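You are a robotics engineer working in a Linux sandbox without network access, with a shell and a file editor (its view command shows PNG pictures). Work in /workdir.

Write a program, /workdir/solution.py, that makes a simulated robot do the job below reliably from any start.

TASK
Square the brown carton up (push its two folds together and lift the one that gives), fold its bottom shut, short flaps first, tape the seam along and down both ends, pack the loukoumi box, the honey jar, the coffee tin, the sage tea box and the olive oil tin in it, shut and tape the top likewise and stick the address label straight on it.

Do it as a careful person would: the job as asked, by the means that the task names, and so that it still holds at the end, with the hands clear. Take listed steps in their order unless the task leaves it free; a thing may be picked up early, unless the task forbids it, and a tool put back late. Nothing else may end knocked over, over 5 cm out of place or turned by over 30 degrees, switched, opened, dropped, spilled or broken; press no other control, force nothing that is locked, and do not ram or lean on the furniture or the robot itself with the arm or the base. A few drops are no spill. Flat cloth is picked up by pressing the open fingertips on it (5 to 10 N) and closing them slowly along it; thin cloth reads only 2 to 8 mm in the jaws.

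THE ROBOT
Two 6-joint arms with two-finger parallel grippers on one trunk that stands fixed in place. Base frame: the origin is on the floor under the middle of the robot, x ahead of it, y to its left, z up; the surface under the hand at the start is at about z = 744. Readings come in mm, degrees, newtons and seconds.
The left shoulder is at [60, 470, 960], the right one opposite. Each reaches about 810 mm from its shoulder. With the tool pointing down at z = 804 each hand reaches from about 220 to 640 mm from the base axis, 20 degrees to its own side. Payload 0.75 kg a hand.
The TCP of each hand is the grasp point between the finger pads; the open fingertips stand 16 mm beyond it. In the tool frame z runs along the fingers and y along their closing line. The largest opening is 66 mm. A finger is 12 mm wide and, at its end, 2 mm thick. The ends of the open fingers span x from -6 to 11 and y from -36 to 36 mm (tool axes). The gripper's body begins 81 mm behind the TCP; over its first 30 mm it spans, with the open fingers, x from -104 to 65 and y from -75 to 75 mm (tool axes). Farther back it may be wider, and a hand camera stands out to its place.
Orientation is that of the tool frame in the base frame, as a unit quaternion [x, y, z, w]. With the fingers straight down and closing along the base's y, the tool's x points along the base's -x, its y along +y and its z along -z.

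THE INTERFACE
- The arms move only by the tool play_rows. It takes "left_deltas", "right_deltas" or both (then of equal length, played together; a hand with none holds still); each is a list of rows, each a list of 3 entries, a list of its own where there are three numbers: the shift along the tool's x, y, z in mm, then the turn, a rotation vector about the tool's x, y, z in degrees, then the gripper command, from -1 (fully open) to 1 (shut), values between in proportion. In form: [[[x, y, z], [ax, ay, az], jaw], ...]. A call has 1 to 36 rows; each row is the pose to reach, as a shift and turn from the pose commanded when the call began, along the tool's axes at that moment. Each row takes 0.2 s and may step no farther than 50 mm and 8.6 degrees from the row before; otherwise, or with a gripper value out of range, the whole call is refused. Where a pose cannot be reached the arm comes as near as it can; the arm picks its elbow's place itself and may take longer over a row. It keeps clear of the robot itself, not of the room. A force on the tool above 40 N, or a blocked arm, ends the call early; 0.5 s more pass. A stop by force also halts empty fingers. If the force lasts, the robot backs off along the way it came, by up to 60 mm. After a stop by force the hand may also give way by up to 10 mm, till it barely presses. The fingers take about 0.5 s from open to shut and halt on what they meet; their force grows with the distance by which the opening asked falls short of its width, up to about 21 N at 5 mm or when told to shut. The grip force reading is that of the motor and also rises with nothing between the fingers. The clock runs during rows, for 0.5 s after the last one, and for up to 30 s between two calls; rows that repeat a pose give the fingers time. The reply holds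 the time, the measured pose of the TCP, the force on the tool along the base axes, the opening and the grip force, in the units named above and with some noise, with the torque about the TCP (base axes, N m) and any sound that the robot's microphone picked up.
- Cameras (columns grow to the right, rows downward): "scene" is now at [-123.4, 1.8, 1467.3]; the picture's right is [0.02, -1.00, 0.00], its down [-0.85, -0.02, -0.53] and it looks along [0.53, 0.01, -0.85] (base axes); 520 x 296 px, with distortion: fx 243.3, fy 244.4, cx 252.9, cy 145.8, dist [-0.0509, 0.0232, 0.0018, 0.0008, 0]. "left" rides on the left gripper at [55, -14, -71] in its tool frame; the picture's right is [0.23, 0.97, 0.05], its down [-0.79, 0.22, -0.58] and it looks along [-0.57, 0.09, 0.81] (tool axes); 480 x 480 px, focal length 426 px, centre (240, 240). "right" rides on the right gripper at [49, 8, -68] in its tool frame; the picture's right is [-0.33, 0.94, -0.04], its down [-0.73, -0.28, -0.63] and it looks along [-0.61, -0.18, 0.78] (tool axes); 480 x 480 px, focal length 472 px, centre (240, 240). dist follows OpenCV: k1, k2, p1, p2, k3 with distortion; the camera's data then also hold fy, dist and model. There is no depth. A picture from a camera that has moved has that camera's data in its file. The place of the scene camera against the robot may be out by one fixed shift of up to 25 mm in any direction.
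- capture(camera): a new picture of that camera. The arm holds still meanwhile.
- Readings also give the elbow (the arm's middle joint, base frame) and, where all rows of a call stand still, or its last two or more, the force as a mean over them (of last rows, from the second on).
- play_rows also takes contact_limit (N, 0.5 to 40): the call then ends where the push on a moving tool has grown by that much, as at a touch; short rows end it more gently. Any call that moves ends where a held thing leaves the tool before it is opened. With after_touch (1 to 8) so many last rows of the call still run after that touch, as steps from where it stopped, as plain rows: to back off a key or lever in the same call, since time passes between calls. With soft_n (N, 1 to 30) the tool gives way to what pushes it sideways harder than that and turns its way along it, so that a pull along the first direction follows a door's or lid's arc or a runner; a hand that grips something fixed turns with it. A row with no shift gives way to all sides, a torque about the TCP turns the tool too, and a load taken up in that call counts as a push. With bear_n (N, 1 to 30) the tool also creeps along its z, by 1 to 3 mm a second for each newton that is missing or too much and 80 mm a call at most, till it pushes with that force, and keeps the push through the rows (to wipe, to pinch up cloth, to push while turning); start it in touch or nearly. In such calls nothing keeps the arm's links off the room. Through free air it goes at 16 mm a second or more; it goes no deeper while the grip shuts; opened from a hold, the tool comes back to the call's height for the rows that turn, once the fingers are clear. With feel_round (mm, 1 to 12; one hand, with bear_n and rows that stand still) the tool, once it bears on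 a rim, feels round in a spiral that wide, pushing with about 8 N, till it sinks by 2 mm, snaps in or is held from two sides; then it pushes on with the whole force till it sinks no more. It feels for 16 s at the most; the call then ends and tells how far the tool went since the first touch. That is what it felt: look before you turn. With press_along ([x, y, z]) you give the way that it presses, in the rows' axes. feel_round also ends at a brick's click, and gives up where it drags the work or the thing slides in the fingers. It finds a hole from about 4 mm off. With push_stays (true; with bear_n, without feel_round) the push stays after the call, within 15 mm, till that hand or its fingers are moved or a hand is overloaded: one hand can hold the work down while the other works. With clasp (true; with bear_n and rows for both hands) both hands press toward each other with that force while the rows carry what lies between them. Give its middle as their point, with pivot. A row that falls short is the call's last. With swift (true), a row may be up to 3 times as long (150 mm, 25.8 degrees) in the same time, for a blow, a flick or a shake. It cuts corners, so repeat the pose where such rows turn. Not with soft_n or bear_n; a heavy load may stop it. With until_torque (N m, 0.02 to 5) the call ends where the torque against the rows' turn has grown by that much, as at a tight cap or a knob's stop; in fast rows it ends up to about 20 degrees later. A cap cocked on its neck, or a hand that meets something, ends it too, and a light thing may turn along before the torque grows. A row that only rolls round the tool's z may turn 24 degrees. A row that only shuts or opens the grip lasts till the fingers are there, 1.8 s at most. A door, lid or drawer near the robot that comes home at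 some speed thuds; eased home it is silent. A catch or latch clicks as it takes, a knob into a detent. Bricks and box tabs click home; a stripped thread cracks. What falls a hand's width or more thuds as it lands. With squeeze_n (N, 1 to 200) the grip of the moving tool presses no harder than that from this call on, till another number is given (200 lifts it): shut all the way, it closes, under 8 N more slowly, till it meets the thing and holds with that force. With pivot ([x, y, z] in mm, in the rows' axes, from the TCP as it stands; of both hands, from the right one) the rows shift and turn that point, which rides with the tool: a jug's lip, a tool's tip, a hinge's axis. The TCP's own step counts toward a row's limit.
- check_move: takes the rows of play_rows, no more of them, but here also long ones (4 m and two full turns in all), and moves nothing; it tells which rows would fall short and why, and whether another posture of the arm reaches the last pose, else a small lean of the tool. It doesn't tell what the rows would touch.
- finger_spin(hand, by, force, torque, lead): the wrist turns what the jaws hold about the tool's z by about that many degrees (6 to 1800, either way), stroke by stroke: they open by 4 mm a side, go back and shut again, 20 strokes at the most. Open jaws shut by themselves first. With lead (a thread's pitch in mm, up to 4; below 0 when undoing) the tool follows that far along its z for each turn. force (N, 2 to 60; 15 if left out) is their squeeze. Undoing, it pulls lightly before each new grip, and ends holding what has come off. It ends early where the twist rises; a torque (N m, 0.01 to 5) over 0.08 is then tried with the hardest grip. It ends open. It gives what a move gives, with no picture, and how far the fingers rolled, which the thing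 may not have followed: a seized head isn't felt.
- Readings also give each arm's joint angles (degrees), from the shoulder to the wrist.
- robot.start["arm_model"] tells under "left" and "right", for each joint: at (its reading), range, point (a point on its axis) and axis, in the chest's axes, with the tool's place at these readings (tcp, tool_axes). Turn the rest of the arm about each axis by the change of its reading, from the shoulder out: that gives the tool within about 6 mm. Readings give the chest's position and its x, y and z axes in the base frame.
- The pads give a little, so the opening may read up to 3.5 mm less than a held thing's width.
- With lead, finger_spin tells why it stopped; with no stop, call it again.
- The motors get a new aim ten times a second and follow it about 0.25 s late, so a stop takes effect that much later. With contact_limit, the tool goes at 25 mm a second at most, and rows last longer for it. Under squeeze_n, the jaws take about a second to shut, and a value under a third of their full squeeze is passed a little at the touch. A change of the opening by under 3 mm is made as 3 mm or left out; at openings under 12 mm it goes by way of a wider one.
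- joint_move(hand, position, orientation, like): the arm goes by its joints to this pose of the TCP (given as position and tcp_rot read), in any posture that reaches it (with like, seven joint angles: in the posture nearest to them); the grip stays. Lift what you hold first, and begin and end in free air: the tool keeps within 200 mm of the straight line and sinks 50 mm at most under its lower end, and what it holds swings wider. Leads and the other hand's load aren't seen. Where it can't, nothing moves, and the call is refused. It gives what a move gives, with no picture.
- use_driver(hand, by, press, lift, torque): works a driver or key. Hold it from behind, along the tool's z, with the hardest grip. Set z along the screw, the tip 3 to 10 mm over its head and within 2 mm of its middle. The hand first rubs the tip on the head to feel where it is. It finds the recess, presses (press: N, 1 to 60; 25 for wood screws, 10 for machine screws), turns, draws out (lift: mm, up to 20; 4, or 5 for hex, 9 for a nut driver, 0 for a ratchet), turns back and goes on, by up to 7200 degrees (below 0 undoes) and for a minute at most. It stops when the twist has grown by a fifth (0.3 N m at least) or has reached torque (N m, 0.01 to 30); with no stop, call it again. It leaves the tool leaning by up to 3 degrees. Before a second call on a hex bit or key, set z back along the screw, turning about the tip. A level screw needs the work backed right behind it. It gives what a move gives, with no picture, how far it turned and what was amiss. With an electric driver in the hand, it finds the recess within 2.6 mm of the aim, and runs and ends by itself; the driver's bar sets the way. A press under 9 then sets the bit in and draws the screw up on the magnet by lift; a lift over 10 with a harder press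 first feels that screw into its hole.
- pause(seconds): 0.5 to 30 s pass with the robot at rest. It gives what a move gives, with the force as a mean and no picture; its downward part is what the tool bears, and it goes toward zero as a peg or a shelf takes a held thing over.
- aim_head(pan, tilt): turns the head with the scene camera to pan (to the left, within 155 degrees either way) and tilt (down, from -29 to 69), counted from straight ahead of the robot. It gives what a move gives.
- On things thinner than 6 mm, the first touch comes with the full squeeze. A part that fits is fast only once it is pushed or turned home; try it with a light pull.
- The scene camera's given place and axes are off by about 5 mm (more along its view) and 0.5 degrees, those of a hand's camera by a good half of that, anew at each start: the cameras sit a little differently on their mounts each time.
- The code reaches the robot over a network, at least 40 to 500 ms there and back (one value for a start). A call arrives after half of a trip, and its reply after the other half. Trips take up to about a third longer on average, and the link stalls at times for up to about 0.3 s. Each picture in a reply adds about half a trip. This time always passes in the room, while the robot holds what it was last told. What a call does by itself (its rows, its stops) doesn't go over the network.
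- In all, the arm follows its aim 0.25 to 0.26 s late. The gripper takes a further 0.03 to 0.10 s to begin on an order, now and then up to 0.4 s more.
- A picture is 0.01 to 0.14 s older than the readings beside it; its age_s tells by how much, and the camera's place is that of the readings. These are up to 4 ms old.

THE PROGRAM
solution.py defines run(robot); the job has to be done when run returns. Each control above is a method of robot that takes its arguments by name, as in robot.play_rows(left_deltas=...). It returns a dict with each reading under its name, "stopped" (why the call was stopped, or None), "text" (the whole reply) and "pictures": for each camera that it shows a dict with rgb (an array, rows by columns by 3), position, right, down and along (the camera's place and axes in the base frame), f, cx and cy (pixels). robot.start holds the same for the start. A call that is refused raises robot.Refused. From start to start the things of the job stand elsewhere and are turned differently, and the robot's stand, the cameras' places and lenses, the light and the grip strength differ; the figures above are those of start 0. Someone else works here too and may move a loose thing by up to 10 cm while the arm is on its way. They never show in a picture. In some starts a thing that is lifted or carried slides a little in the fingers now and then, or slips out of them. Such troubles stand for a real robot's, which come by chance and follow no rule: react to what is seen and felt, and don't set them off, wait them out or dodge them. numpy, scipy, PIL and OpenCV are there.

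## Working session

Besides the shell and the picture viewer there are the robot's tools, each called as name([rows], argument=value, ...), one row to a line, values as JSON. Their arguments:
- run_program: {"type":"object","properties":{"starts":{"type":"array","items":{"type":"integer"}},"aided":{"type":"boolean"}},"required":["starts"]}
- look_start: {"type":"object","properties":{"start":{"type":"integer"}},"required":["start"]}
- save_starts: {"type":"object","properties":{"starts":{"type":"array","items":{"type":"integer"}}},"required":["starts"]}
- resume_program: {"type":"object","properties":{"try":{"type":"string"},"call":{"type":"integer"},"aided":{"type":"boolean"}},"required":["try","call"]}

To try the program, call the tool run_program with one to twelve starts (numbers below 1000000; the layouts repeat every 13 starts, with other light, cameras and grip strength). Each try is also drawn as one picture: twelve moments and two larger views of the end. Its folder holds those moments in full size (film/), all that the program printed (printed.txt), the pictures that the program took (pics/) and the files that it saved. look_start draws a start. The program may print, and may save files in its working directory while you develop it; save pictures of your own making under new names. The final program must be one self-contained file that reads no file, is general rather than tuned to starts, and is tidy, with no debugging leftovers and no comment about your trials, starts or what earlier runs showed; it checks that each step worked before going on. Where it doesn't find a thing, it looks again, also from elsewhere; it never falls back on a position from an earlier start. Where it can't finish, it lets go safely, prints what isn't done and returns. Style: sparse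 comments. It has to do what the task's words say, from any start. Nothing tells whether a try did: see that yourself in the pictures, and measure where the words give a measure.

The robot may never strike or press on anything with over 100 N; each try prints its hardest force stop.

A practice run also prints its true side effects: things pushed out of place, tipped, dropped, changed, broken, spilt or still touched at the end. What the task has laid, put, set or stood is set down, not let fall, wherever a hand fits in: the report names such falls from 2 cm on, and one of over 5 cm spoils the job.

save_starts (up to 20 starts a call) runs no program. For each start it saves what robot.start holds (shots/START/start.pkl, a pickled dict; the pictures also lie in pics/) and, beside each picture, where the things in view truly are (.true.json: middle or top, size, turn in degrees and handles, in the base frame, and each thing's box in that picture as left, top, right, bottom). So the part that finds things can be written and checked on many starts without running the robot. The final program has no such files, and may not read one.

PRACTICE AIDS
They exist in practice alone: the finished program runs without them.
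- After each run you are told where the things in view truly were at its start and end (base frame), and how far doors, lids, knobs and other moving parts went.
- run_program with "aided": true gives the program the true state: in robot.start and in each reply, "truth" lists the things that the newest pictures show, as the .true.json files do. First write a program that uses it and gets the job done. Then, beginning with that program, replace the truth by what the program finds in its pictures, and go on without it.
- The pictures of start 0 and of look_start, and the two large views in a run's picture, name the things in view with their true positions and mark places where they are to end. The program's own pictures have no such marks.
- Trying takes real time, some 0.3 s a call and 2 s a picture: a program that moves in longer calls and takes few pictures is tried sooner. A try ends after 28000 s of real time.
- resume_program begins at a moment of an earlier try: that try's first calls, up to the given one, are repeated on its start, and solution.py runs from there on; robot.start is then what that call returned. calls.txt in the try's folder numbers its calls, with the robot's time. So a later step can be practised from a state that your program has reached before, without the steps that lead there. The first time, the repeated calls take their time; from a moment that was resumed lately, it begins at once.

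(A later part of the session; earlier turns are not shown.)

run_program(starts=[228,224,222,58,59,60], aided=true)

```text
start 228: the program ran to its end; ended at 1647 s after 749 calls; force stops 0; side effects: none; picture: runs/145_start228/film.png
truly, at the start (base frame, mm): loukoumi box middle [457.0, -18.0, 758.0], turned -104.0 degrees; brown carton inside top [324.0, -199.0, 824.0], turned -94.0 degrees; honey jar middle [342.0, 134.0, 773.0], turned -47.0 degrees; coffee tin middle [450.0, 245.0, 779.0], turned -13.0 degrees; sage tea box middle [356.0, 223.0, 776.0], turned 66.0 degrees; olive oil tin middle [518.0, 182.0, 779.0], turned -124.0 degrees; address label middle [563.0, 23.0, 816.0], turned -103.0 degrees; brown carton left wall middle [371.0, -162.0, 749.0], turned to 2.0 degrees (shut 90.0, open 0.0); brown carton left bottom flap middle [284.0, -156.0, 749.0], turned to 0.0 degrees (shut 90.0, open 0.0); brown carton front bottom flap middle [277.0, -195.0, 742.0], turned to 0.0 degrees (shut 90.0, open 0.0); brown carton left top flap middle [459.0, -169.0, 749.0], turned to 0.0 degrees (shut 90.0, open 0.0); brown carton front top flap middle [460.0, -209.0, 742.0], turned to 0.0 degrees (shut 90.0, open 0.0); brown carton back wall middle [356.0, -362.0, 752.0], turned to 178.0 degrees (shut 90.0, open 0.0); brown carton back bottom flap middle [265.0, -355.0, 752.0], turned to 0.0 degrees (shut 90.0, open 0.0); brown carton back top flap middle [448.0, -369.0, 752.0], turned to 0.0 degrees (shut 90.0, open 0.0); label feeder middle [588.0, 18.0, 778.0], turned -103.0 degrees
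truly, at the end (base frame, mm): brown carton middle [439.0, -195.0, 793.0], turned -103.0 degrees; address label middle [563.0, 23.0, 816.0], turned -103.0 degrees; brown carton left top flap middle [377.0, -98.0, 840.0], turned to 90.0 degrees (shut 90.0, open 0.0); brown carton right top flap middle [341.0, -257.0, 840.0], turned to 90.0 degrees (shut 90.0, open 0.0); brown carton right wall middle [333.0, -296.0, 793.0], turned to 89.4 degrees (shut 90.0, open 0.0); brown carton left wall middle [386.0, -59.0, 793.0], turned to 89.4 degrees (shut 90.0, open 0.0); brown carton back top flap middle [319.0, -169.0, 843.0], turned to 90.3 degrees (shut 90.0, open 0.0); brown carton front top flap middle [400.0, -186.0, 843.0], turned to 90.3 degrees (shut 90.0, open 0.0); brown carton back wall middle [279.0, -160.0, 793.0], turned to 90.6 degrees (shut 90.0, open 0.0); leaflet middle [724.0, -392.0, 873.0], turned -103.0 degrees; label feeder middle [588.0, 18.0, 778.0], turned -103.0 degrees; red tape gun middle [236.0, -614.0, 790.0], turned 27.0 degrees
truly, parts that move: brown carton left wall turns from 90 (shut) to 0 (open) degrees: 2 at the start, 2 to 99.2 on the way, 89.4 at the end; brown carton left bottom flap turns from 90 (shut) to 0 (open) degrees: 0 at the start, 0 to 118.3 on the way, 89.7 at the end; brown carton front bottom flap turns from 90 (shut) to 0 (open) degrees: 0 at the start, -4.7 to 90.3 on the way, 90 at the end; brown carton left top flap turns from 90 (shut) to 0 (open) degrees: 0 at the start, 0 to 99.9 on the way, 90 at the end; brown carton front top flap turns from 90 (shut) to 0 (open) degrees: 0 at the start, -0.7 to 90.3 on the way, 90.3 at the end; brown carton back wall turns from 90 (shut) to 0 (open) degrees: 178 at the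 start, 80.8 to 178 on the way, 90.6 at the end; brown carton back bottom flap turns from 90 (shut) to 0 (open) degrees: 0 at the start, -13.2 to 90.3 on the way, 90 at the end; brown carton back top flap turns from 90 (shut) to 0 (open) degrees: 0 at the start, -8.8 to 90.3 on the way, 90.3 at the end

start 224: the program ran to its end; ended at 1702 s after 658 calls; force stops 0; side effects: none; picture: runs/145_start224/film.png
truly, at the start (base frame, mm): loukoumi box middle [358.0, 63.0, 760.0], turned 173.0 degrees; brown carton inside top [393.0, -199.0, 826.0], turned -73.0 degrees; honey jar middle [461.0, 13.0, 772.0], turned -168.0 degrees; coffee tin middle [420.0, 298.0, 779.0], turned -4.0 degrees; sage tea box middle [583.0, 60.0, 778.0], turned 40.0 degrees; olive oil tin middle [387.0, 153.0, 779.0], turned -159.0 degrees; address label middle [595.0, 176.0, 817.0], turned -103.0 degrees; brown carton left wall middle [424.0, -147.0, 751.0], turned to 2.0 degrees (shut 90.0, open 0.0); brown carton left bottom flap middle [340.0, -173.0, 751.0], turned to 0.0 degrees (shut 90.0, open 0.0); brown carton front bottom flap middle [348.0, -213.0, 744.0], turned to 0.0 degrees (shut 90.0, open 0.0); brown carton back wall middle [483.0, -338.0, 753.0], turned to 178.0 degrees (shut 90.0, open 0.0); brown carton left top flap middle [507.0, -121.0, 751.0], turned to 0.0 degrees (shut 90.0, open 0.0); brown carton back bottom flap middle [396.0, -365.0, 753.0], turned to 0.0 degrees (shut 90.0, open 0.0); brown carton front top flap middle [523.0, -158.0, 744.0], turned to 0.0 degrees (shut 90.0, open 0.0); notched rail middle [548.0, 676.0, 777.0], turned -29.0 degrees; notched rail middle [566.0, 710.0, 777.0], turned -29.0 degrees
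truly, at the end (base frame, mm): address label middle [380.0, -140.0, 847.0], turned 175.0 degrees; red tape gun middle [429.0, -559.0, 771.0], turned 39.0 degrees; brown carton right top flap middle [410.0, -222.0, 841.0], turned to 89.9 degrees (shut 90.0, open 0.0); brown carton back top flap middle [377.0, -138.0, 845.0], turned to 90.2 degrees (shut 90.0, open 0.0); notched rail middle [548.0, 676.0, 777.0], turned -29.0 degrees; brown carton front top flap middle [459.0, -144.0, 845.0], turned to 90.2 degrees (shut 90.0, open 0.0); brown carton back wall middle [336.0, -135.0, 794.0], turned to 90.4 degrees (shut 90.0, open 0.0); notched rail middle [566.0, 710.0, 777.0], turned -29.0 degrees; slotted rack middle [566.0, 710.0, 753.0], turned -29.0 degrees; wind shield middle [585.0, 743.0, 792.0], turned -29.0 degrees
truly, parts that move: brown carton left wall turns from 90 (shut) to 0 (open) degrees: 2 at the start, 2 to 100.3 on the way, 89.5 at the end; brown carton left bottom flap turns from 90 (shut) to 0 (open) degrees: 0 at the start, 0 to 120.9 on the way, 89.8 at the end; brown carton front bottom flap turns from 90 (shut) to 0 (open) degrees: 0 at the start, -5.2 to 90.3 on the way, 90 at the end; brown carton back wall turns from 90 (shut) to 0 (open) degrees: 178 at the start, 79.7 to 178 on the way, 90.4 at the end; brown carton left top flap turns from 90 (shut) to 0 (open) degrees: 0 at the start, 0 to 99.5 on the way, 89.9 at the end; brown carton back bottom flap turns from 90 (shut) to 0 (open) degrees: 0 at the start, -11.5 to 90.3 on the way, 90 at the end; brown carton front top flap turns from 90 (shut) to 0 (open) degrees: 0 at the start, -0.6 to 90.3 on the way, 90.2 at the end; brown carton back top flap turns from 90 (shut) to 0 (open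) degrees: 0 at the start, -10.5 to 90.3 on the way, 90.2 at the end

start 222: the program ran to its end; ended at 1661 s after 674 calls; force stops 0; side effects: none; picture: runs/145_start222/film.png
truly, at the start (base frame, mm): brown carton middle [457.0, -129.0, 734.0], turned -91.0 degrees; loukoumi box middle [330.0, 147.0, 750.0], turned -108.0 degrees; brown carton inside top [412.0, -129.0, 816.0], turned -91.0 degrees; honey jar middle [419.0, 130.0, 764.0], turned -179.0 degrees; coffee tin middle [550.0, 115.0, 766.0], turned -69.0 degrees; sage tea box middle [400.0, 317.0, 768.0], turned -157.0 degrees; olive oil tin middle [270.0, 275.0, 766.0], turned 2.0 degrees; address label middle [519.0, 220.0, 808.0], turned -86.0 degrees; brown carton left bottom flap middle [370.0, -88.0, 741.0], turned to 0.0 degrees (shut 90.0, open 0.0); brown carton front bottom flap middle [366.0, -128.0, 734.0], turned to 0.0 degrees (shut 90.0, open 0.0); brown carton left wall middle [458.0, -89.0, 741.0], turned to 2.0 degrees (shut 90.0, open 0.0); brown carton back bottom flap middle [363.0, -288.0, 744.0], turned to 0.0 degrees (shut 90.0, open 0.0); label feeder middle [545.0, 222.0, 770.0], turned -86.0 degrees; brown carton back wall middle [454.0, -289.0, 744.0], turned to 178.0 degrees (shut 90.0, open 0.0); brown carton left top flap middle [545.0, -91.0, 741.0], turned to 0.0 degrees (shut 90.0, open 0.0); brown carton front top flap middle [548.0, -131.0, 734.0], turned to 0.0 degrees (shut 90.0, open 0.0)
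truly, at the end (base frame, mm): address label middle [358.0, -169.0, 837.0], turned 176.0 degrees; red tape gun middle [496.0, -536.0, 761.0], turned -29.0 degrees; notched rail middle [350.0, 729.0, 767.0], turned -42.0 degrees; brown carton back top flap middle [353.0, -169.0, 835.0], turned to 90.2 degrees (shut 90.0, open 0.0); brown carton front top flap middle [435.0, -175.0, 835.0], turned to 90.2 degrees (shut 90.0, open 0.0); notched rail middle [375.0, 757.0, 767.0], turned -42.0 degrees; wind shield middle [401.0, 785.0, 782.0], turned -42.0 degrees; brown carton back wall middle [313.0, -166.0, 785.0], turned to 90.4 degrees (shut 90.0, open 0.0); slotted rack middle [375.0, 757.0, 743.0], turned -42.0 degrees; label feeder middle [545.0, 222.0, 770.0], turned -86.0 degrees; brown carton left top flap middle [401.0, -91.0, 832.0], turned to 90.0 degrees (shut 90.0, open 0.0)
truly, parts that move: brown carton left bottom flap turns from 90 (shut) to 0 (open) degrees: 0 at the start, 0 to 117.8 on the way, 89.7 at the end; brown carton front bottom flap turns from 90 (shut) to 0 (open) degrees: 0 at the start, -3.5 to 90.3 on the way, 90 at the end; brown carton left wall turns from 90 (shut) to 0 (open) degrees: 2 at the start, 2 to 99.7 on the way, 89.6 at the end; brown carton back bottom flap turns from 90 (shut) to 0 (open) degrees: 0 at the start, -1.9 to 90.3 on the way, 90 at the end; brown carton back wall turns from 90 (shut) to 0 (open) degrees: 178 at the start, 80.3 to 178 on the way, 90.4 at the end; brown carton left top flap turns from 90 (shut) to 0 (open) degrees: 0 at the start, 0 to 99.2 on the way, 90 at the end; brown carton front top flap turns from 90 (shut) to 0 (open) degrees: 0 at the start, -6.5 to 90.3 on the way, 90.2 at the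 end; brown carton back top flap turns from 90 (shut) to 0 (open) degrees: 0 at the start, -6.4 to 90.3 on the way, 90.2 at the end

start 58: the program ran to its end; ended at 1533 s after 650 calls; force stops 0; side effects: none; picture: runs/145_start58/film.png
truly, at the start (base frame, mm): brown carton middle [312.0, -180.0, 733.0], turned -110.0 degrees; loukoumi box middle [293.0, 139.0, 747.0], turned 126.0 degrees; brown carton inside top [270.0, -165.0, 815.0], turned -110.0 degrees; honey jar middle [382.0, 77.0, 762.0], turned 154.0 degrees; coffee tin middle [436.0, 216.0, 765.0], turned 58.0 degrees; sage tea box middle [415.0, 337.0, 764.0], turned 27.0 degrees; olive oil tin middle [314.0, 350.0, 765.0], turned -105.0 degrees; address label middle [579.0, 48.0, 806.0], turned -64.0 degrees; brown carton left bottom flap middle [244.0, -113.0, 740.0], turned to 0.0 degrees (shut 90.0, open 0.0); brown carton left wall middle [326.0, -142.0, 740.0], turned to 2.0 degrees (shut 90.0, open 0.0); brown carton front bottom flap middle [226.0, -149.0, 733.0], turned to 0.0 degrees (shut 90.0, open 0.0); brown carton left top flap middle [408.0, -172.0, 740.0], turned to 0.0 degrees (shut 90.0, open 0.0); brown carton front top flap middle [398.0, -211.0, 733.0], turned to 0.0 degrees (shut 90.0, open 0.0); brown carton back bottom flap middle [172.0, -300.0, 742.0], turned to 0.0 degrees (shut 90.0, open 0.0); brown carton back wall middle [258.0, -330.0, 742.0], turned to 178.0 degrees (shut 90.0, open 0.0); brown carton back top flap middle [344.0, -361.0, 742.0], turned to 0.0 degrees (shut 90.0, open 0.0)
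truly, at the end (base frame, mm): address label middle [347.0, -170.0, 836.0], turned 175.0 degrees; red tape gun middle [401.0, -584.0, 760.0], turned 5.0 degrees; brown carton right top flap middle [376.0, -252.0, 830.0], turned to 90.0 degrees (shut 90.0, open 0.0); brown carton back top flap middle [345.0, -167.0, 834.0], turned to 90.3 degrees (shut 90.0, open 0.0); brown carton front top flap middle [427.0, -175.0, 834.0], turned to 90.2 degrees (shut 90.0, open 0.0); notched rail middle [497.0, 717.0, 764.0], turned -10.0 degrees; brown carton back wall middle [304.0, -162.0, 784.0], turned to 90.4 degrees (shut 90.0, open 0.0); notched rail middle [519.0, 748.0, 764.0], turned -10.0 degrees; slotted rack middle [519.0, 748.0, 741.0], turned -10.0 degrees; wind shield middle [525.0, 783.0, 777.0], turned -10.0 degrees
truly, parts that move: brown carton left bottom flap turns from 90 (shut) to 0 (open) degrees: 0 at the start, 0 to 116.7 on the way, 89.7 at the end; brown carton left wall turns from 90 (shut) to 0 (open) degrees: 2 at the start, 2 to 99.5 on the way, 89.6 at the end; brown carton front bottom flap turns from 90 (shut) to 0 (open) degrees: 0 at the start, -4.4 to 90.3 on the way, 90 at the end; brown carton left top flap turns from 90 (shut) to 0 (open) degrees: 0 at the start, 0 to 99.4 on the way, 90 at the end; brown carton front top flap turns from 90 (shut) to 0 (open) degrees: 0 at the start, -2.4 to 90.3 on the way, 90.2 at the end; brown carton back bottom flap turns from 90 (shut) to 0 (open) degrees: 0 at the start, -13 to 90.3 on the way, 90 at the end; brown carton back wall turns from 90 (shut) to 0 (open) degrees: 178 at the start, 80.5 to 178 on the way, 90.4 at the end; brown carton back top flap turns from 90 (shut) to 0 (open)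 degrees: 0 at the start, -8.2 to 90.3 on the way, 90.3 at the end

start 59: the program ran to its end; ended at 1443 s after 651 calls; force stops 0; side effects: none; picture: runs/145_start59/film.png
truly, at the start (base frame, mm): loukoumi box middle [457.0, -18.0, 758.0], turned -104.0 degrees; brown carton inside top [324.0, -199.0, 824.0], turned -94.0 degrees; honey jar middle [342.0, 134.0, 773.0], turned -47.0 degrees; coffee tin middle [450.0, 245.0, 779.0], turned -13.0 degrees; sage tea box middle [356.0, 223.0, 776.0], turned 66.0 degrees; olive oil tin middle [518.0, 182.0, 779.0], turned -124.0 degrees; address label middle [563.0, 23.0, 816.0], turned -103.0 degrees; brown carton left wall middle [371.0, -162.0, 749.0], turned to 2.0 degrees (shut 90.0, open 0.0); brown carton left bottom flap middle [284.0, -156.0, 749.0], turned to 0.0 degrees (shut 90.0, open 0.0); brown carton left top flap middle [459.0, -169.0, 749.0], turned to 0.0 degrees (shut 90.0, open 0.0); brown carton front bottom flap middle [277.0, -196.0, 742.0], turned to 0.0 degrees (shut 90.0, open 0.0); brown carton front top flap middle [459.0, -209.0, 742.0], turned to 0.0 degrees (shut 90.0, open 0.0); wind shield middle [599.0, 685.0, 784.0], turned -13.0 degrees; notched rail middle [585.0, 620.0, 771.0], turned -13.0 degrees; notched rail middle [592.0, 652.0, 771.0], turned -13.0 degrees; brown carton back wall middle [356.0, -362.0, 752.0], turned to 178.0 degrees (shut 90.0, open 0.0)
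truly, at the end (base frame, mm): address label middle [350.0, -174.0, 845.0], turned 175.0 degrees; red tape gun middle [349.0, -621.0, 769.0], turned 27.0 degrees; brown carton back top flap middle [347.0, -171.0, 843.0], turned to 90.2 degrees (shut 90.0, open 0.0); brown carton front top flap middle [429.0, -178.0, 843.0], turned to 90.2 degrees (shut 90.0, open 0.0); notched rail middle [585.0, 620.0, 771.0], turned -13.0 degrees; brown carton back wall middle [307.0, -168.0, 793.0], turned to 90.4 degrees (shut 90.0, open 0.0); notched rail middle [592.0, 652.0, 771.0], turned -13.0 degrees; wind shield middle [599.0, 685.0, 784.0], turned -13.0 degrees; slotted rack middle [592.0, 652.0, 750.0], turned -13.0 degrees; brown carton left top flap middle [396.0, -94.0, 840.0], turned to 90.0 degrees (shut 90.0, open 0.0)
truly, parts that move: brown carton left wall turns from 90 (shut) to 0 (open) degrees: 2 at the start, 2 to 99.3 on the way, 89.6 at the end; brown carton left bottom flap turns from 90 (shut) to 0 (open) degrees: 0 at the start, 0 to 118.6 on the way, 89.8 at the end; brown carton left top flap turns from 90 (shut) to 0 (open) degrees: 0 at the start, 0 to 99 on the way, 90 at the end; brown carton front bottom flap turns from 90 (shut) to 0 (open) degrees: 0 at the start, -5.1 to 90.3 on the way, 90 at the end; brown carton front top flap turns from 90 (shut) to 0 (open) degrees: 0 at the start, -1.3 to 90.3 on the way, 90.2 at the end; brown carton back wall turns from 90 (shut) to 0 (open) degrees: 178 at the start, 80.7 to 178 on the way, 90.4 at the end; brown carton back bottom flap turns from 90 (shut) to 0 (open) degrees: 0 at the start, -12.3 to 90.3 on the way, 90 at the end; brown carton back top flap turns from 90 (shut) to 0 (open) degrees: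 0 at the start, -6.2 to 90.3 on the way, 90.2 at the end

start 60: the program ran to its end; ended at 1708 s after 657 calls; force stops 0; side effects: none; picture: runs/145_start60/film.png
truly, at the start (base frame, mm): brown carton middle [445.0, -183.0, 733.0], turned -87.0 degrees; loukoumi box middle [338.0, 90.0, 748.0], turned -1.0 degrees; brown carton inside top [401.0, -185.0, 814.0], turned -87.0 degrees; honey jar middle [553.0, 243.0, 764.0], turned 12.0 degrees; coffee tin middle [425.0, 229.0, 766.0], turned 162.0 degrees; sage tea box middle [333.0, 235.0, 766.0], turned -49.0 degrees; olive oil tin middle [420.0, 41.0, 766.0], turned 59.0 degrees; address label middle [539.0, 100.0, 806.0], turned -82.0 degrees; brown carton left bottom flap middle [356.0, -147.0, 739.0], turned to 0.0 degrees (shut 90.0, open 0.0); brown carton front bottom flap middle [354.0, -187.0, 733.0], turned to 0.0 degrees (shut 90.0, open 0.0); brown carton left wall middle [444.0, -143.0, 739.0], turned to 2.0 degrees (shut 90.0, open 0.0); brown carton left top flap middle [531.0, -139.0, 739.0], turned to 0.0 degrees (shut 90.0, open 0.0); brown carton front top flap middle [537.0, -179.0, 733.0], turned to 0.0 degrees (shut 90.0, open 0.0); brown carton back bottom flap middle [362.0, -347.0, 742.0], turned to 0.0 degrees (shut 90.0, open 0.0); brown carton back wall middle [453.0, -343.0, 742.0], turned to 178.0 degrees (shut 90.0, open 0.0); label feeder middle [565.0, 104.0, 768.0], turned -82.0 degrees
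truly, at the end (base frame, mm): address label middle [354.0, -171.0, 836.0], turned 176.0 degrees; brown carton right wall middle [383.0, -293.0, 783.0], turned to 89.5 degrees (shut 90.0, open 0.0); red tape gun middle [353.0, -633.0, 760.0], turned 7.0 degrees; brown carton back top flap middle [350.0, -170.0, 834.0], turned to 90.2 degrees (shut 90.0, open 0.0); brown carton front top flap middle [432.0, -174.0, 834.0], turned to 90.2 degrees (shut 90.0, open 0.0); notched rail middle [533.0, 657.0, 764.0], turned -5.0 degrees; brown carton back wall middle [309.0, -167.0, 783.0], turned to 90.5 degrees (shut 90.0, open 0.0); notched rail middle [536.0, 693.0, 764.0], turned -5.0 degrees; wind shield middle [540.0, 729.0, 778.0], turned -5.0 degrees; slotted rack middle [536.0, 693.0, 741.0], turned -5.0 degrees; brown carton left top flap middle [396.0, -91.0, 830.0], turned to 89.9 degrees (shut 90.0, open 0.0)
truly, parts that move: brown carton left bottom flap turns from 90 (shut) to 0 (open) degrees: 0 at the start, 0 to 117.8 on the way, 89.7 at the end; brown carton front bottom flap turns from 90 (shut) to 0 (open) degrees: 0 at the start, -4.4 to 90.3 on the way, 90 at the end; brown carton left wall turns from 90 (shut) to 0 (open) degrees: 2 at the start, 2 to 99.9 on the way, 89.5 at the end; brown carton left top flap turns from 90 (shut) to 0 (open) degrees: 0 at the start, 0 to 99.6 on the way, 89.9 at the end; brown carton front top flap turns from 90 (shut) to 0 (open) degrees: 0 at the start, -1.2 to 90.3 on the way, 90.2 at the end; brown carton back bottom flap turns from 90 (shut) to 0 (open) degrees: 0 at the start, -11.1 to 90.3 on the way, 90 at the end; brown carton back wall turns from 90 (shut) to 0 (open) degrees: 178 at the start, 80.1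 to 178 on the way, 90.5 at the end; brown carton back top flap turns from 90 (shut) to 0 (open) degrees: 0 at the start, -8.6 to 90.3 on the way, 90.2 at the end
```

```bash
cd /workdir && ./after
```

```text
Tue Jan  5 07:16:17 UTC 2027
145
--- 222 (layout 1)
== 500 seek red tape gun 1796s
 dbg label 94 125 2 2 -1 7
 dbg label 95 150 0 2 0 0
== 674 end 2507s
--- 224 (layout 3)
485 TROUBLE lay_strip a move ended early (stopped in row 7 (right hand): the held thing left the tool)
 dbg label 92 126 4 1 0 4
 dbg label 98 168 -1 -1 0 0
== 658 end 2569s
--- 228 (layout 7)
297 TROUBLE stand_up a move ended early (left hand out of reach, approached as far as the arm can)
639 TROUBLE lay_strip the tape does not lie along the seam and down the end
692 TROUBLE lay_strip a move ended early (stopped in row 1 (right hand): the held thing left the tool)
== 706 seek red tape gun 2425s
712 TROUBLE lay_strip there is no room for the right hand (-inf mm)
722 TROUBLE lay_strip there is no room for the right hand (-inf mm)
732 TROUBLE lay_strip there is no room for the right hand (-inf mm)
749 TROUBLE lay_strip there is no room for the right hand (-inf mm)
FAIL approach > choose > tape_other_end > attempt > tape > lay_strip > take_gun > tip_gun > approach > choose <run_path>.Trouble: 
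--- 58 (layout 6)
 dbg label 89 158 1 1 0 -2
 dbg label 98 171 -4 -2 1 0
== 650 end 2432s
--- 59 (layout 7)
 dbg label 94 150 3 2 0 5
 dbg label 87 162 -2 0 0 0
== 651 end 2307s
--- 60 (layout 8)
== 608 seek address label 2346s
 dbg label 92 122 1 1 1 5
 dbg label 95 144 1 0 -1 0
== 657 end 2554s
   in lou(64 7) y78 t0 z9 sag(11 35) y89 t0 z5 oli(-60 37) y-58 t0 z9
   in lou(79 21) y76 t0 z5 sag(13 35) y-89 t0 z2 oli(-58 36) y-53 t0 z5
   in lou(79 19) y77 t0 z4 sag(16 34) y89 t0 z0 oli(-57 37) y-54 t0 z4
   in lou(73 17) y74 t0 z8 sag(11 39) y88 t0 z5 oli(-61 41) y-58 t0 z8
   in lou(77 21) y76 t0 z6 sag(12 35) y89 t0 z2 oli(-58 35) y-57 t0 z6
   in lou(77 17) y76 t0 z9 sag(14 35) y90 t0 z6 oli(-56 35) y-57 t0 z9
```

```bash
cd /workdir && ls runs | tail -12 && ./lg 145:228 | tail -60
```

```text
140_start227
140_start228
140_start233
142_start227
143_start227
144_start227
145_start222
145_start224
145_start228
145_start58
145_start59
145_start60
721 pic scene
 C 721 (367 -174 796) y-95 t0 o91 H[88 79 88 82] 0.88/724 0.95/53 err (-1 -1 0) y0.2 o1 H[-3 -11 -2 -8]
== 721 lay_strip 2469s
722 pic scene
 T 722 red tape gun 737 -199 793 toppled 307 58 98 y176 0.54/62 err 489 413 -1 tilt 90
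722 TROUBLE lay_strip there is no room for the right hand (-inf mm)
722 PRINT Once more, as there is no room for the right hand (-inf mm).
== 722 let_go 2470s
723 l p [330 480 1038] e [0.2 0 -2.1] [-0.1 -0.3 0.3] q [-2 -17 113 0 83 -1] F [5 1 -2] w 65.8
724 r p [331 -480 1040] e [0.7 -0.4 0.4] [-0.1 0.1 0.3] q [-3 -16 112 0 88 1] F [-4 0 -5] w 66.1
 chose l 3 of 270 score -7.4 gap 31.9 tilt 3 toward -17 [63 32 43 -2 103 -36]
725 l p [302 25 1063] e [-0.6 1 -0.4] [0.1 0.1 -0.2] q [63 32 44 -2 101 -35] F [-8 14 -8] w 65.8
726 pic left
 chose r 6 of 270 score -3.6 gap 33.4 tilt 75 toward 50 [-22 -34 149 83 68 71]
727 r p [322 -375 1064] e [-1.2 1.5 -0.9] [0 0 0.5] q [-22 -34 150 83 71 74] F [6 -4 1] w 66.1
728 pic right
 chose l 0 of 1 score -0.7 gap 166.8 tilt 0 toward -180 [-2 -17 112 0 85 -2]
729 l p [329 480 1042] e [-0.7 -0.5 2.1] [-0.1 0 0.4] q [-1 -17 112 0 84 -0] F [7 0 3] w 65.8
 chose r 0 of 1 score -2.0 gap 27.0 tilt 0 toward -180 [-2 -16 111 0 85 -2]
730 r p [327 -479 1039] e [-2.8 1.2 -1 ] [0.3 0.3 0.2] q [-3 -17 112 0 88 1] F [-7 0 -4] w 66.1
731 pic scene
 C 731 (367 -174 796) y-95 t0 o91 H[89 79 88 82] 0.87/704 0.95/53 err (0 -1 0) y0.3 o1 H[-1 -11 -2 -8]
== 731 lay_strip 2493s
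732 pic scene
 T 732 red tape gun 737 -199 793 toppled 307 58 98 y176 0.52/62 err 489 413 -1 tilt 90
732 TROUBLE lay_strip there is no room for the right hand (-inf mm)
732 PRINT Once more, as there is no room for the right hand (-inf mm).
== 732 let_go 2494s
733 l p [329 480 1041] e [-0.5 0.3 1.5] [-0 -0.2 0.4] q [-2 -17 112 0 83 -0] F [6 -1 3] w 65.8
734 r p [329 -480 1040] e [-0.6 -0.1 -0.1] [-0.4 -0 -0.3] q [-3 -17 112 -0 88 2] F [-6 -0 -4] w 66.1
 chose l 3 of 270 score -6.9 gap 31.9 tilt 3 toward -17 [63 32 43 -2 103 -36]
735 l p [303 22 1062] e [-0.1 -2.1 -1.3] [-0 -0 -0.2] q [63 32 43 -2 101 -35] F [-8 15 -7] w 65.8
736 pic left
 chose r 13 of 270 score -6.6 gap 30.5 tilt 4 toward -72 [24 -19 110 -4 90 -73]
737 r p [299 -377 1060] e [0.1 -0.5 -1 ] [0 -0 -0.2] q [24 -19 110 -4 92 -69] F [1 0 3] w 66.1
738 pic right
 chose l 0 of 1 score -3.5 gap 166.8 tilt 0 toward -180 [-2 -17 112 0 85 -2]
739 l p [329 480 1040] e [-1.5 -0.5 0.1] [-0 0.1 -0.1] q [-1 -17 112 0 83 -1] F [6 0 3] w 65.8
 chose r 0 of 1 score -6.0 gap 27.0 tilt 0 toward -180 [-2 -16 111 0 85 -2]
740 r p [329 -479 1039] e [-1.1 0.8 -0.8] [0.2 0.4 0.1] q [-3 -16 112 0 88 2] F [-2 -0 -0] w 66.1
741 pic scene
 C 741 (367 -174 796) y-95 t0 o91 H[86 80 86 83] 0.84/723 0.95/53 err (0 -2 0) y0.2 o1 H[-4 -10 -4 -7]
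== 741 slide 365 -175 774 -6 2512s
 chose l 12 of 72 score -1.2 gap 32.6 tilt 14 toward -55 [66 34 74 -3 59 11]
742 l p [283 -34 894] e [-1.1 -0.1 -0.5] [0.1 -0.2 -0.2] q [69 34 73 -5 58 22] F [-4 10 0] w 65.8
 chose r 36 of 72 score -2.1 gap 41.4 tilt 40 toward 125 [5 29 94 34 82 -132]
743 r p [453 -314 887] e [1.6 2.2 4.2] [-0.2 -0.2 -0.2] q [6 33 85 32 90 -128] F [-11 -1 1] w 66.1
744 pic scene
 dbg still 97 246 0 -1 -1
745 l p [301 -25 892] e [3.1 2 -1.9] [-0.1 -0.2 0.2] q [66 34 75 -3 56 13] F [0 -1 -6] w 65.8
745 r p [434 -327 883] e [-0.2 -1.7 -0 ] [-0.2 -0.3 -0.4] q [4 28 95 34 84 -128] F [0 0 -6] w 66.1
746 pic scene
747 pic left
748 pic right
 C 748 (366 -176 796) y-102 t0 o91 H[89 86 90 84] 0.90/478 err (0 -2 0) y0.2 o0 H[-1 -4 -1 -6]
== 748 lay_strip 2533s
749 pic scene
 T 749 red tape gun 737 -199 793 toppled 307 58 98 y176 0.55/62 err 489 413 -1 tilt 90
749 TROUBLE lay_strip there is no room for the right hand (-inf mm)
FAIL approach > choose > tape_other_end > attempt > tape > lay_strip > take_gun > tip_gun > approach > choose <run_path>.Trouble: there is no room for the right hand (-inf mm)
```

```bash
cd /workdir && wc -l src/*.py && cat src/tape.py
```

```text
   148 src/calib.py
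   121 src/carton.py
   178 src/dev.py
    96 src/dev0.py
   331 src/fit.py
   240 src/job.py
   149 src/kin.py
   122 src/label.py
   216 src/motion.py
   232 src/pack.py
   244 src/plan.py
   146 src/shut.py
   332 src/sight.py
   144 src/square.py
   168 src/tape.py
   125 src/turn.py
  2992 total


# ---------------------------------------------------------------- taping

class Taping(Shutting):
    def gun_path(self, place, inward, first, swing):
        """Up from a place of the gun till it hangs from the jaws, and down; it turns in them, its nose on the table.

        The jaws cannot hold it out far, so on the way down its nose skims the table as it tilts."""
        p, R = self.gun or hanging(*USUAL_HANG)
        nose = vec(*place.p[:2], self.table) + gun_axes(place) @ (HANDLE - 29 * Z) + turn_z(place.yaw) @ vec(200, 0, 29)
        near = inward * unit((shoulder("right") - place.p) * [1, 1, 0])
        hold, tip = vec(-186 - first / 3, 0, 8 - first / 11), (p + R @ NOSE)[[2, 0]]
        up = ((85, 0, 0, first, 0), (40, 0, 0, first, 0), (0, 0, 0, first, 0), (80, 0, 0, (first + 45) / 2, swing / 2),
              (156, 0, 0, 45, swing), (206, 0, .4, 28, swing), (246, 0, 1, 0, swing))
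        down = [(norm(tip) * cosd(slant) + gap - (HANDLE + hold)[2], norm(tip) * sind(slant) - 175, share,
                 slant + heading(tip), swing)
                for slant, gap, share in ((18, 30, .6), (21, 6, .5), (30, 1, .4), (39, -3, .3))]
        down += [(95, 22, .15, (first + 50) / 2, swing / 2), (2, 0, 0, first, 0)]
        return [Way(nose + turn_z(place.yaw + turn) @ (hold + vec(-draw, 0, height)) + share * near,
                    leaning(tilt, place.yaw + turn, place.toppled))
                for height, draw, share, tilt, turn in (*up, *down)]

    def tip_gun(self, gun):
        """Tips a gun that has come to stand on its edge back onto its plate."""
        arm, R, boxes = self.right, gun_axes(gun), self.carton.boxes()
        hub, standing = gun.p + R @ vec(35, 8.5, 0), self.room.pop(GUN)
        options = [[tip_at(hub + out * R[:, 2] + up * Z, leaning(tilt, heading(-R[:, 2]) + skew, roll))
                    for out, up in ((60, 110), (60, 30), (26, 30), (-25, 48), (-25, 110))]
                   for tilt, skew, roll in product((20, 35), (0, 40, -40), range(0, 360, 45))]
        ways = self.approach(arm, options, [boxes + standing] * 2 + [boxes] * 3, jaw_for(14))
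        self.moved.add(GUN)
        self.move(arm, *ways, step=7)
        expect(self.see_thing(GUN).toppled % 180 == 0, "the tape gun still stands on its edge")

    def take_gun(self):
        """A gun that has slipped out is taken up where it lies, but still goes back to the place it had."""
        if self.see_thing(GUN).toppled % 180:
            self.tip_gun(self.things[GUN])
        arm, gun, lying = self.right, self.things[GUN], self.room.pop(GUN)
        home = self.gun_home or gun
        turn = wrap(gun.yaw + gun.toppled - home.yaw)
        swings, turns = ((0, 20, -20, 45, -45), (turn % 360, turn % -360)) if gun.toppled else ((0, 20, -20), [turn])
        kinds, options = grid((0, 50, 100, 160, -50), (45, 35, 25, 12, 0), swings, turns), []
        for *hold, turn in kinds:
            stops = [home.at(home.p, home.yaw + share * turn) for share in (0.75, 0.5, 0.25, 0) if self.gun_home]
            options.append(self.gun_path(gun, *hold)[:7] + [self.gun_path(stop, *hold)[6] for stop in stops]
                           + self.gun_path(home, *hold)[7:])
        costs = np.abs(kinds[:, :3] - [0, 30, 0]) @ [0.02, 0.07, 0.15]
        planned, q = self.choose(arm, options, self.carton.boxes(), 66, costs)
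        self.gun_hold = kinds[options.index(planned), :3]
        self.travel(arm, q[0], self.carton.boxes() + lying, OPEN)
        self.confirm(arm, gun, 16)
        ways, self.things[GUN] = self.gun_path(self.things[GUN], *self.gun_hold), gun
        self.move(arm, ways[1], step=12, free=True)
        self.move(arm, ways[2], step=10)
        self.grasp(arm, "tape gun", 22, 5)
        arm.load, arm.load_at, self.gun_home = 2.0, vec(-40, 16, 40), home
        self.move(arm, ways[3], planned[4], step=8)
        arm.load, arm.load_at = 3.5, vec(0, 16, 125)
        self.move(arm, *planned[5:-6], step=12)
        self.see_gun()

    def gun_way(self, roller, lean, toward, push=NO_PUSH):
        """The roller at this place, its axis level, the handle leaning toward a heading."""
        p, R = self.gun
        go = turn_z(toward)[:, 0]
        axis = np.cross(Z, go)
        tool = rot(axis, lean) @ np.column_stack([-Z, -go, axis]) @ R.T
        self.right.push_at = p + R @ ROLLER
        return Way(roller - tool @ self.right.push_at, tool, push=push)

    def swing_gun(self, roller, lean):
        """Brings the roller over the carton with the gun hanging all the way."""
        (p, R), aim, c = self.gun, self.right.aim, self.carton
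        nose, _, axis = (aim.R @ R).T
        go = unit(np.cross(axis, Z))
        now = np.r_[aim.p + aim.R @ (p + R @ ROLLER), np.degrees(np.arctan2(-nose @ go, -nose[2])), heading(go)]
        goal = np.r_[roller, lean, now[4] + wrap(c.yaw - now[4])]
        vias = [goal + np.r_[c.R @ vec(s, 10, n), -less, 0]
                for s, n, less in product((170, 230), (0, -50, -100), (10, 25))]
        options = [[self.gun_way(g[:3], *g[3:]) for leg in ((now, via), (via, goal)) for g in np.linspace(*leg, 6)[1:]]
                   for via in vias]
        ways, _ = self.choose(self.right, options, c.boxes(), least=-8, here=True)
        self.move(self.right, *ways, step=18, turn=4, free=True)

    def put_gun_back(self):
        arm, home, nearer = self.right, self.gun_home, vec(0, 60, 120, 200)
        self.move(arm, self.gun_path(home, *self.gun_hold)[6], step=14, turn=4)
        with suppress(Trouble):
            self.see_gun()
        options = [self.gun_path(home, *self.gun_hold + by * X)[7:] for by in nearer]
        ways, _ = self.choose(arm, options, costs=0.05 * nearer, room=-np.inf, least=-np.inf, here=True)
        self.move(arm, *ways[:2], step=12, turn=3)
        arm.load, arm.load_at = 2.0, vec(-40, 16, 40)
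        self.move(arm, *ways[2:], step=8)
        arm.load, arm.push_at, arm.held = 0.0, np.zeros(3), []
        self.things[GUN], self.gun = home, None
        self.jaws(arm, OPEN)
        self.move(arm, back(ways[-1], 0, 98))
        gun = self.see_thing(GUN)
        expect(norm(gun.p - home.p) < 35 and not gun.toppled, "the tape gun is not back in its place")
        self.gun_home = None

    def hold_seam(self):
        c, arm = self.carton, self.left
        kinds = grid((45, 60, 68), (0, 12, 25), (0, 180))
        options = [[tip_at(c.middle + (55 + up) * Z - (90 - 33 * sind(skew)) * c.R[:, 0],
                           leaning(tilt, c.yaw + skew, roll), push=-push * Z)
                    for up, push in ((80, 0), (40, 0), (0, 4), (0, 12))] for tilt, skew, roll in kinds]
        shut = c.folded(90, 90, 90)
        boxes = [c.boxes(), [], [], touched(shut.boxes(), 60)]
        ways = self.approach(arm, options, boxes, OPEN, costs=0.25 * kinds[:, 1], room=8, least=-2)
        self.check_carton()
        self.move(arm, *ways, step=8)
        self.carton = shut
        c = self.see_carton()
        expect(abs((arm.tip - c.middle) @ c.across) < 20, "the left hand does not hold both flaps down")

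    def lay_strip(self):
        """Tape from beyond the seam's middle to its right end and down that wall."""
        self.take_gun()
        self.hold_seam()
        c, arm = self.carton, self.right
        a, top = c.R[:, 0], c.middle + 64.5 * Z
        self.swing_gun(top - 40 * a + 35 * Z, 38)
        self.see_gun()

        def way(s, z, lean, down=0, against=0):
            return self.gun_way(top + s * a + z * Z, lean, c.yaw, -down * Z - against * a)

        def roll(*steps):
            self.move(arm, *[way(*step) for step in steps], step=6, turn=4)

        leans = vec(88, 85, 82, 79)
        options = [[way(128, -1, 52), way(134, -26, lean), way(120, -60, lean)] for lean in leans]
        ways, _ = self.choose(arm, options, costs=88 - leans, mate=False, here=True)
        lean, level, wall = leans[options.index(ways)], 0, 134
        roll((-40, 4, 38))
        for s in (-40, -40, -38, 0, 122):
            roll((s, level, 37.2 - s / 54, 7))
            level -= np.clip(1.3 * (arm.aim.p - arm.p)[2], -1, 3) * (s < 100)
        self.spy()
        roll((128, level / 2 - 1, 52, 4, 1), (137, -8, 74, 1, 1), (139, -26, lean, 1))
        for z in (-26, -28, -39, -50, -60):
            roll((wall, z, lean, 1, 6.5))
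            wall -= np.clip(1.3 * (arm.aim.p - arm.p) @ a, -1, 6)
        self.debug(lean, wall, level)
        self.spy()
        roll((160, -59, lean - 5), (175, -60, 30), (235, -45, 15))
        self.move(self.left, back(self.left.aim, 0, 15), back(self.left.aim, 40, 80))
        self.put_gun_back()
        self.check_strip()

    def check_strip(self):
        """Looks from elsewhere too, as the fingers may hide a part of it."""
        c, warmth = self.carton, 0
        patches = [(range(s, s + 40, 3), [-52.5], side * np.arange(5, 11)) for s in (-20, 65) for side in (1, -1)]
        patches.append(([124], range(-33, -20, 2), range(-8, 9, 2)))
        for sight in ((300, -200), (80, -45)), ((320, -160), (124, -26)), ((260, -230), (110, -40)):
            self.face(self.right, *(c.middle + c.R @ vec(*at, 0) for at in sight), c.boxes())
            self.see_carton()
            warmth = np.maximum(warmth, [self.contrast(grid(s, z, n), grid(s, z, (-62, -54, -46, 46, 54, 62)),
                                                       [1, -0.5, 0]) for s, z, n in patches])
            self.debug(100 * warmth)
            if min(warmth) > 0.035:
                return
        raise Trouble("the tape does not lie along the seam and down the end")
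```

```bash
cd /workdir && ./lg 145:228 | grep -nE "TROUBLE|PRINT|==|dbg|stop|STOP| T " | sed -n '60,140p' | cut -c1-190
```

```text
539:== 350 pack honey jar 1205s
541: T 351 honey jar 344 137 776 0.77/41 err 0 0 -1 tilt 0
545: dbg still 76 170 -1 1 -1
560:== 364 pack coffee tin 1244s
562: T 365 coffee tin 452 250 782 0.65/48 err 1 0 0 tilt 0
563:== 365 bring_near 1245s
569: dbg still 88 289 0 0 0
583: T 379 coffee tin 340 0 782 0.88/48 err 0 0 0 tilt 0
587: dbg still 93 185 1 0 -1
602:== 392 pack sage tea box 1318s
604: T 393 sage tea box 357 227 779 0.89/54 err 0 0 0 tilt 0
605:== 393 bring_near 1319s
611: dbg still 89 286 0 0 0
625: T 407 sage tea box 340 0 779 0.87/52 err -1 1 0 tilt 0
629: dbg still 89 176 2 -1 -1
644:== 420 pack olive oil tin 1396s
646: T 421 olive oil tin 520 188 782 0.90/45 err 0 0 0 tilt 0
647:== 421 bring_near 1397s
653: dbg still 88 291 0 0 0
667: T 435 olive oil tin 340 0 782 0.92/48 err 0 3 0 tilt 0
671: dbg still 84 193 2 -1 -1
684:== 447 at_best_spot 1474s
685:== 447 shut 390 -175 774 1478s
686:== 447 slide 390 -175 774 -2 1478s
692: dbg still 88 170 1 -1 0
699:== 454 fold_flaps 1506s
703: dbg still 86 220 1 -1 -1
705:== 457 fold_left_flap 1512s
721: dbg still 90 238 0 -1 0
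742: dbg still 87 249 0 -1 0
757:== 493 lay_strip 1670s
759: T 494 red tape gun 361 -617 774 0.81/117 err 0 -1 2 tilt 0
776: dbg still 90 287 -1 0 1
807: dbg 88 139 1
823: T 538 red tape gun 361 -617 774 0.80/120 err -4 -1 2 tilt 0
830: dbg 59 63 48 51 22
831:== 542 at_best_spot 1855s
832:== 542 tape_other_end 365 -175 774 1876s
833:== 542 slide 365 -175 774 177 1876s
840: dbg still 93 331 0 -3 0
849:== 551 slide 365 -175 774 149 1923s
855: dbg still 93 336 0 -1 0
864:== 559 slide 365 -175 774 108 1948s
870: dbg still 88 276 -1 -1 0
877:== 566 slide 365 -175 774 101 1967s
883: dbg still 87 356 -1 -1 0
892:== 574 slide 365 -175 774 51 1992s
898: dbg still 96 328 -1 -1 0
907:== 582 lay_strip 2017s
909: T 583 red tape gun 361 -617 774 0.76/73 err -4 -1 2 tilt 0
926: dbg still 95 338 -2 1 1
953: dbg 88 138 1
969: T 627 red tape gun 361 -617 774 0.83/118 err 4 1 2 tilt 0
976: dbg 54 60 47 50 0
983: dbg 54 60 47 53 0
990: dbg 68 70 47 53 0
991:639 TROUBLE lay_strip the tape does not lie along the seam and down the end
992:639 PRINT Once more, as the tape does not lie along the seam and down the end.
993:== 639 let_go 2203s
1012:== 650 lay_strip 2234s
1014: T 651 red tape gun 361 -617 774 0.81/121 err 4 1 2 tilt 0
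1031: dbg still 93 341 0 0 0
1062: dbg 88 137 -2
1074:692 !! stopped in row 1 (right hand): the held thing left the tool; the commanded pose is now the measured one 
1076:692 TROUBLE lay_strip a move ended early (stopped in row 1 (right hand): the held thing left the tool)
1077:692 PRINT Once more, as a move ended early (stopped in row 1 (right hand): the held thing left the tool).
1078:== 692 let_go 2392s
1099:== 705 lay_strip 2424s
1101:== 706 seek red tape gun 2425s
1111: T 712 red tape gun 737 -199 793 toppled 307 58 98 y176 0.05/126 0.64/127 None
1112:712 TROUBLE lay_strip there is no room for the right hand (-inf mm)
1113:712 PRINT Once more, as there is no room for the right hand (-inf mm).
1114:== 712 let_go 2442s
1129:== 721 lay_strip 2469s
1131: T 722 red tape gun 737 -199 793 toppled 307 58 98 y176 0.54/62 err 489 413 -1 tilt 90
1132:722 TROUBLE lay_strip there is no room for the right hand (-inf mm)
1133:722 PRINT Once more, as there is no room for the right hand (-inf mm).
1134:== 722 let_go 2470s
1149:== 731 lay_strip 2493s
1151: T 732 red tape gun 737 -199 793 toppled 307 58 98 y176 0.52/62 err 489 413 -1 tilt 90
1152:732 TROUBLE lay_strip there is no room for the right hand (-inf mm)
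```

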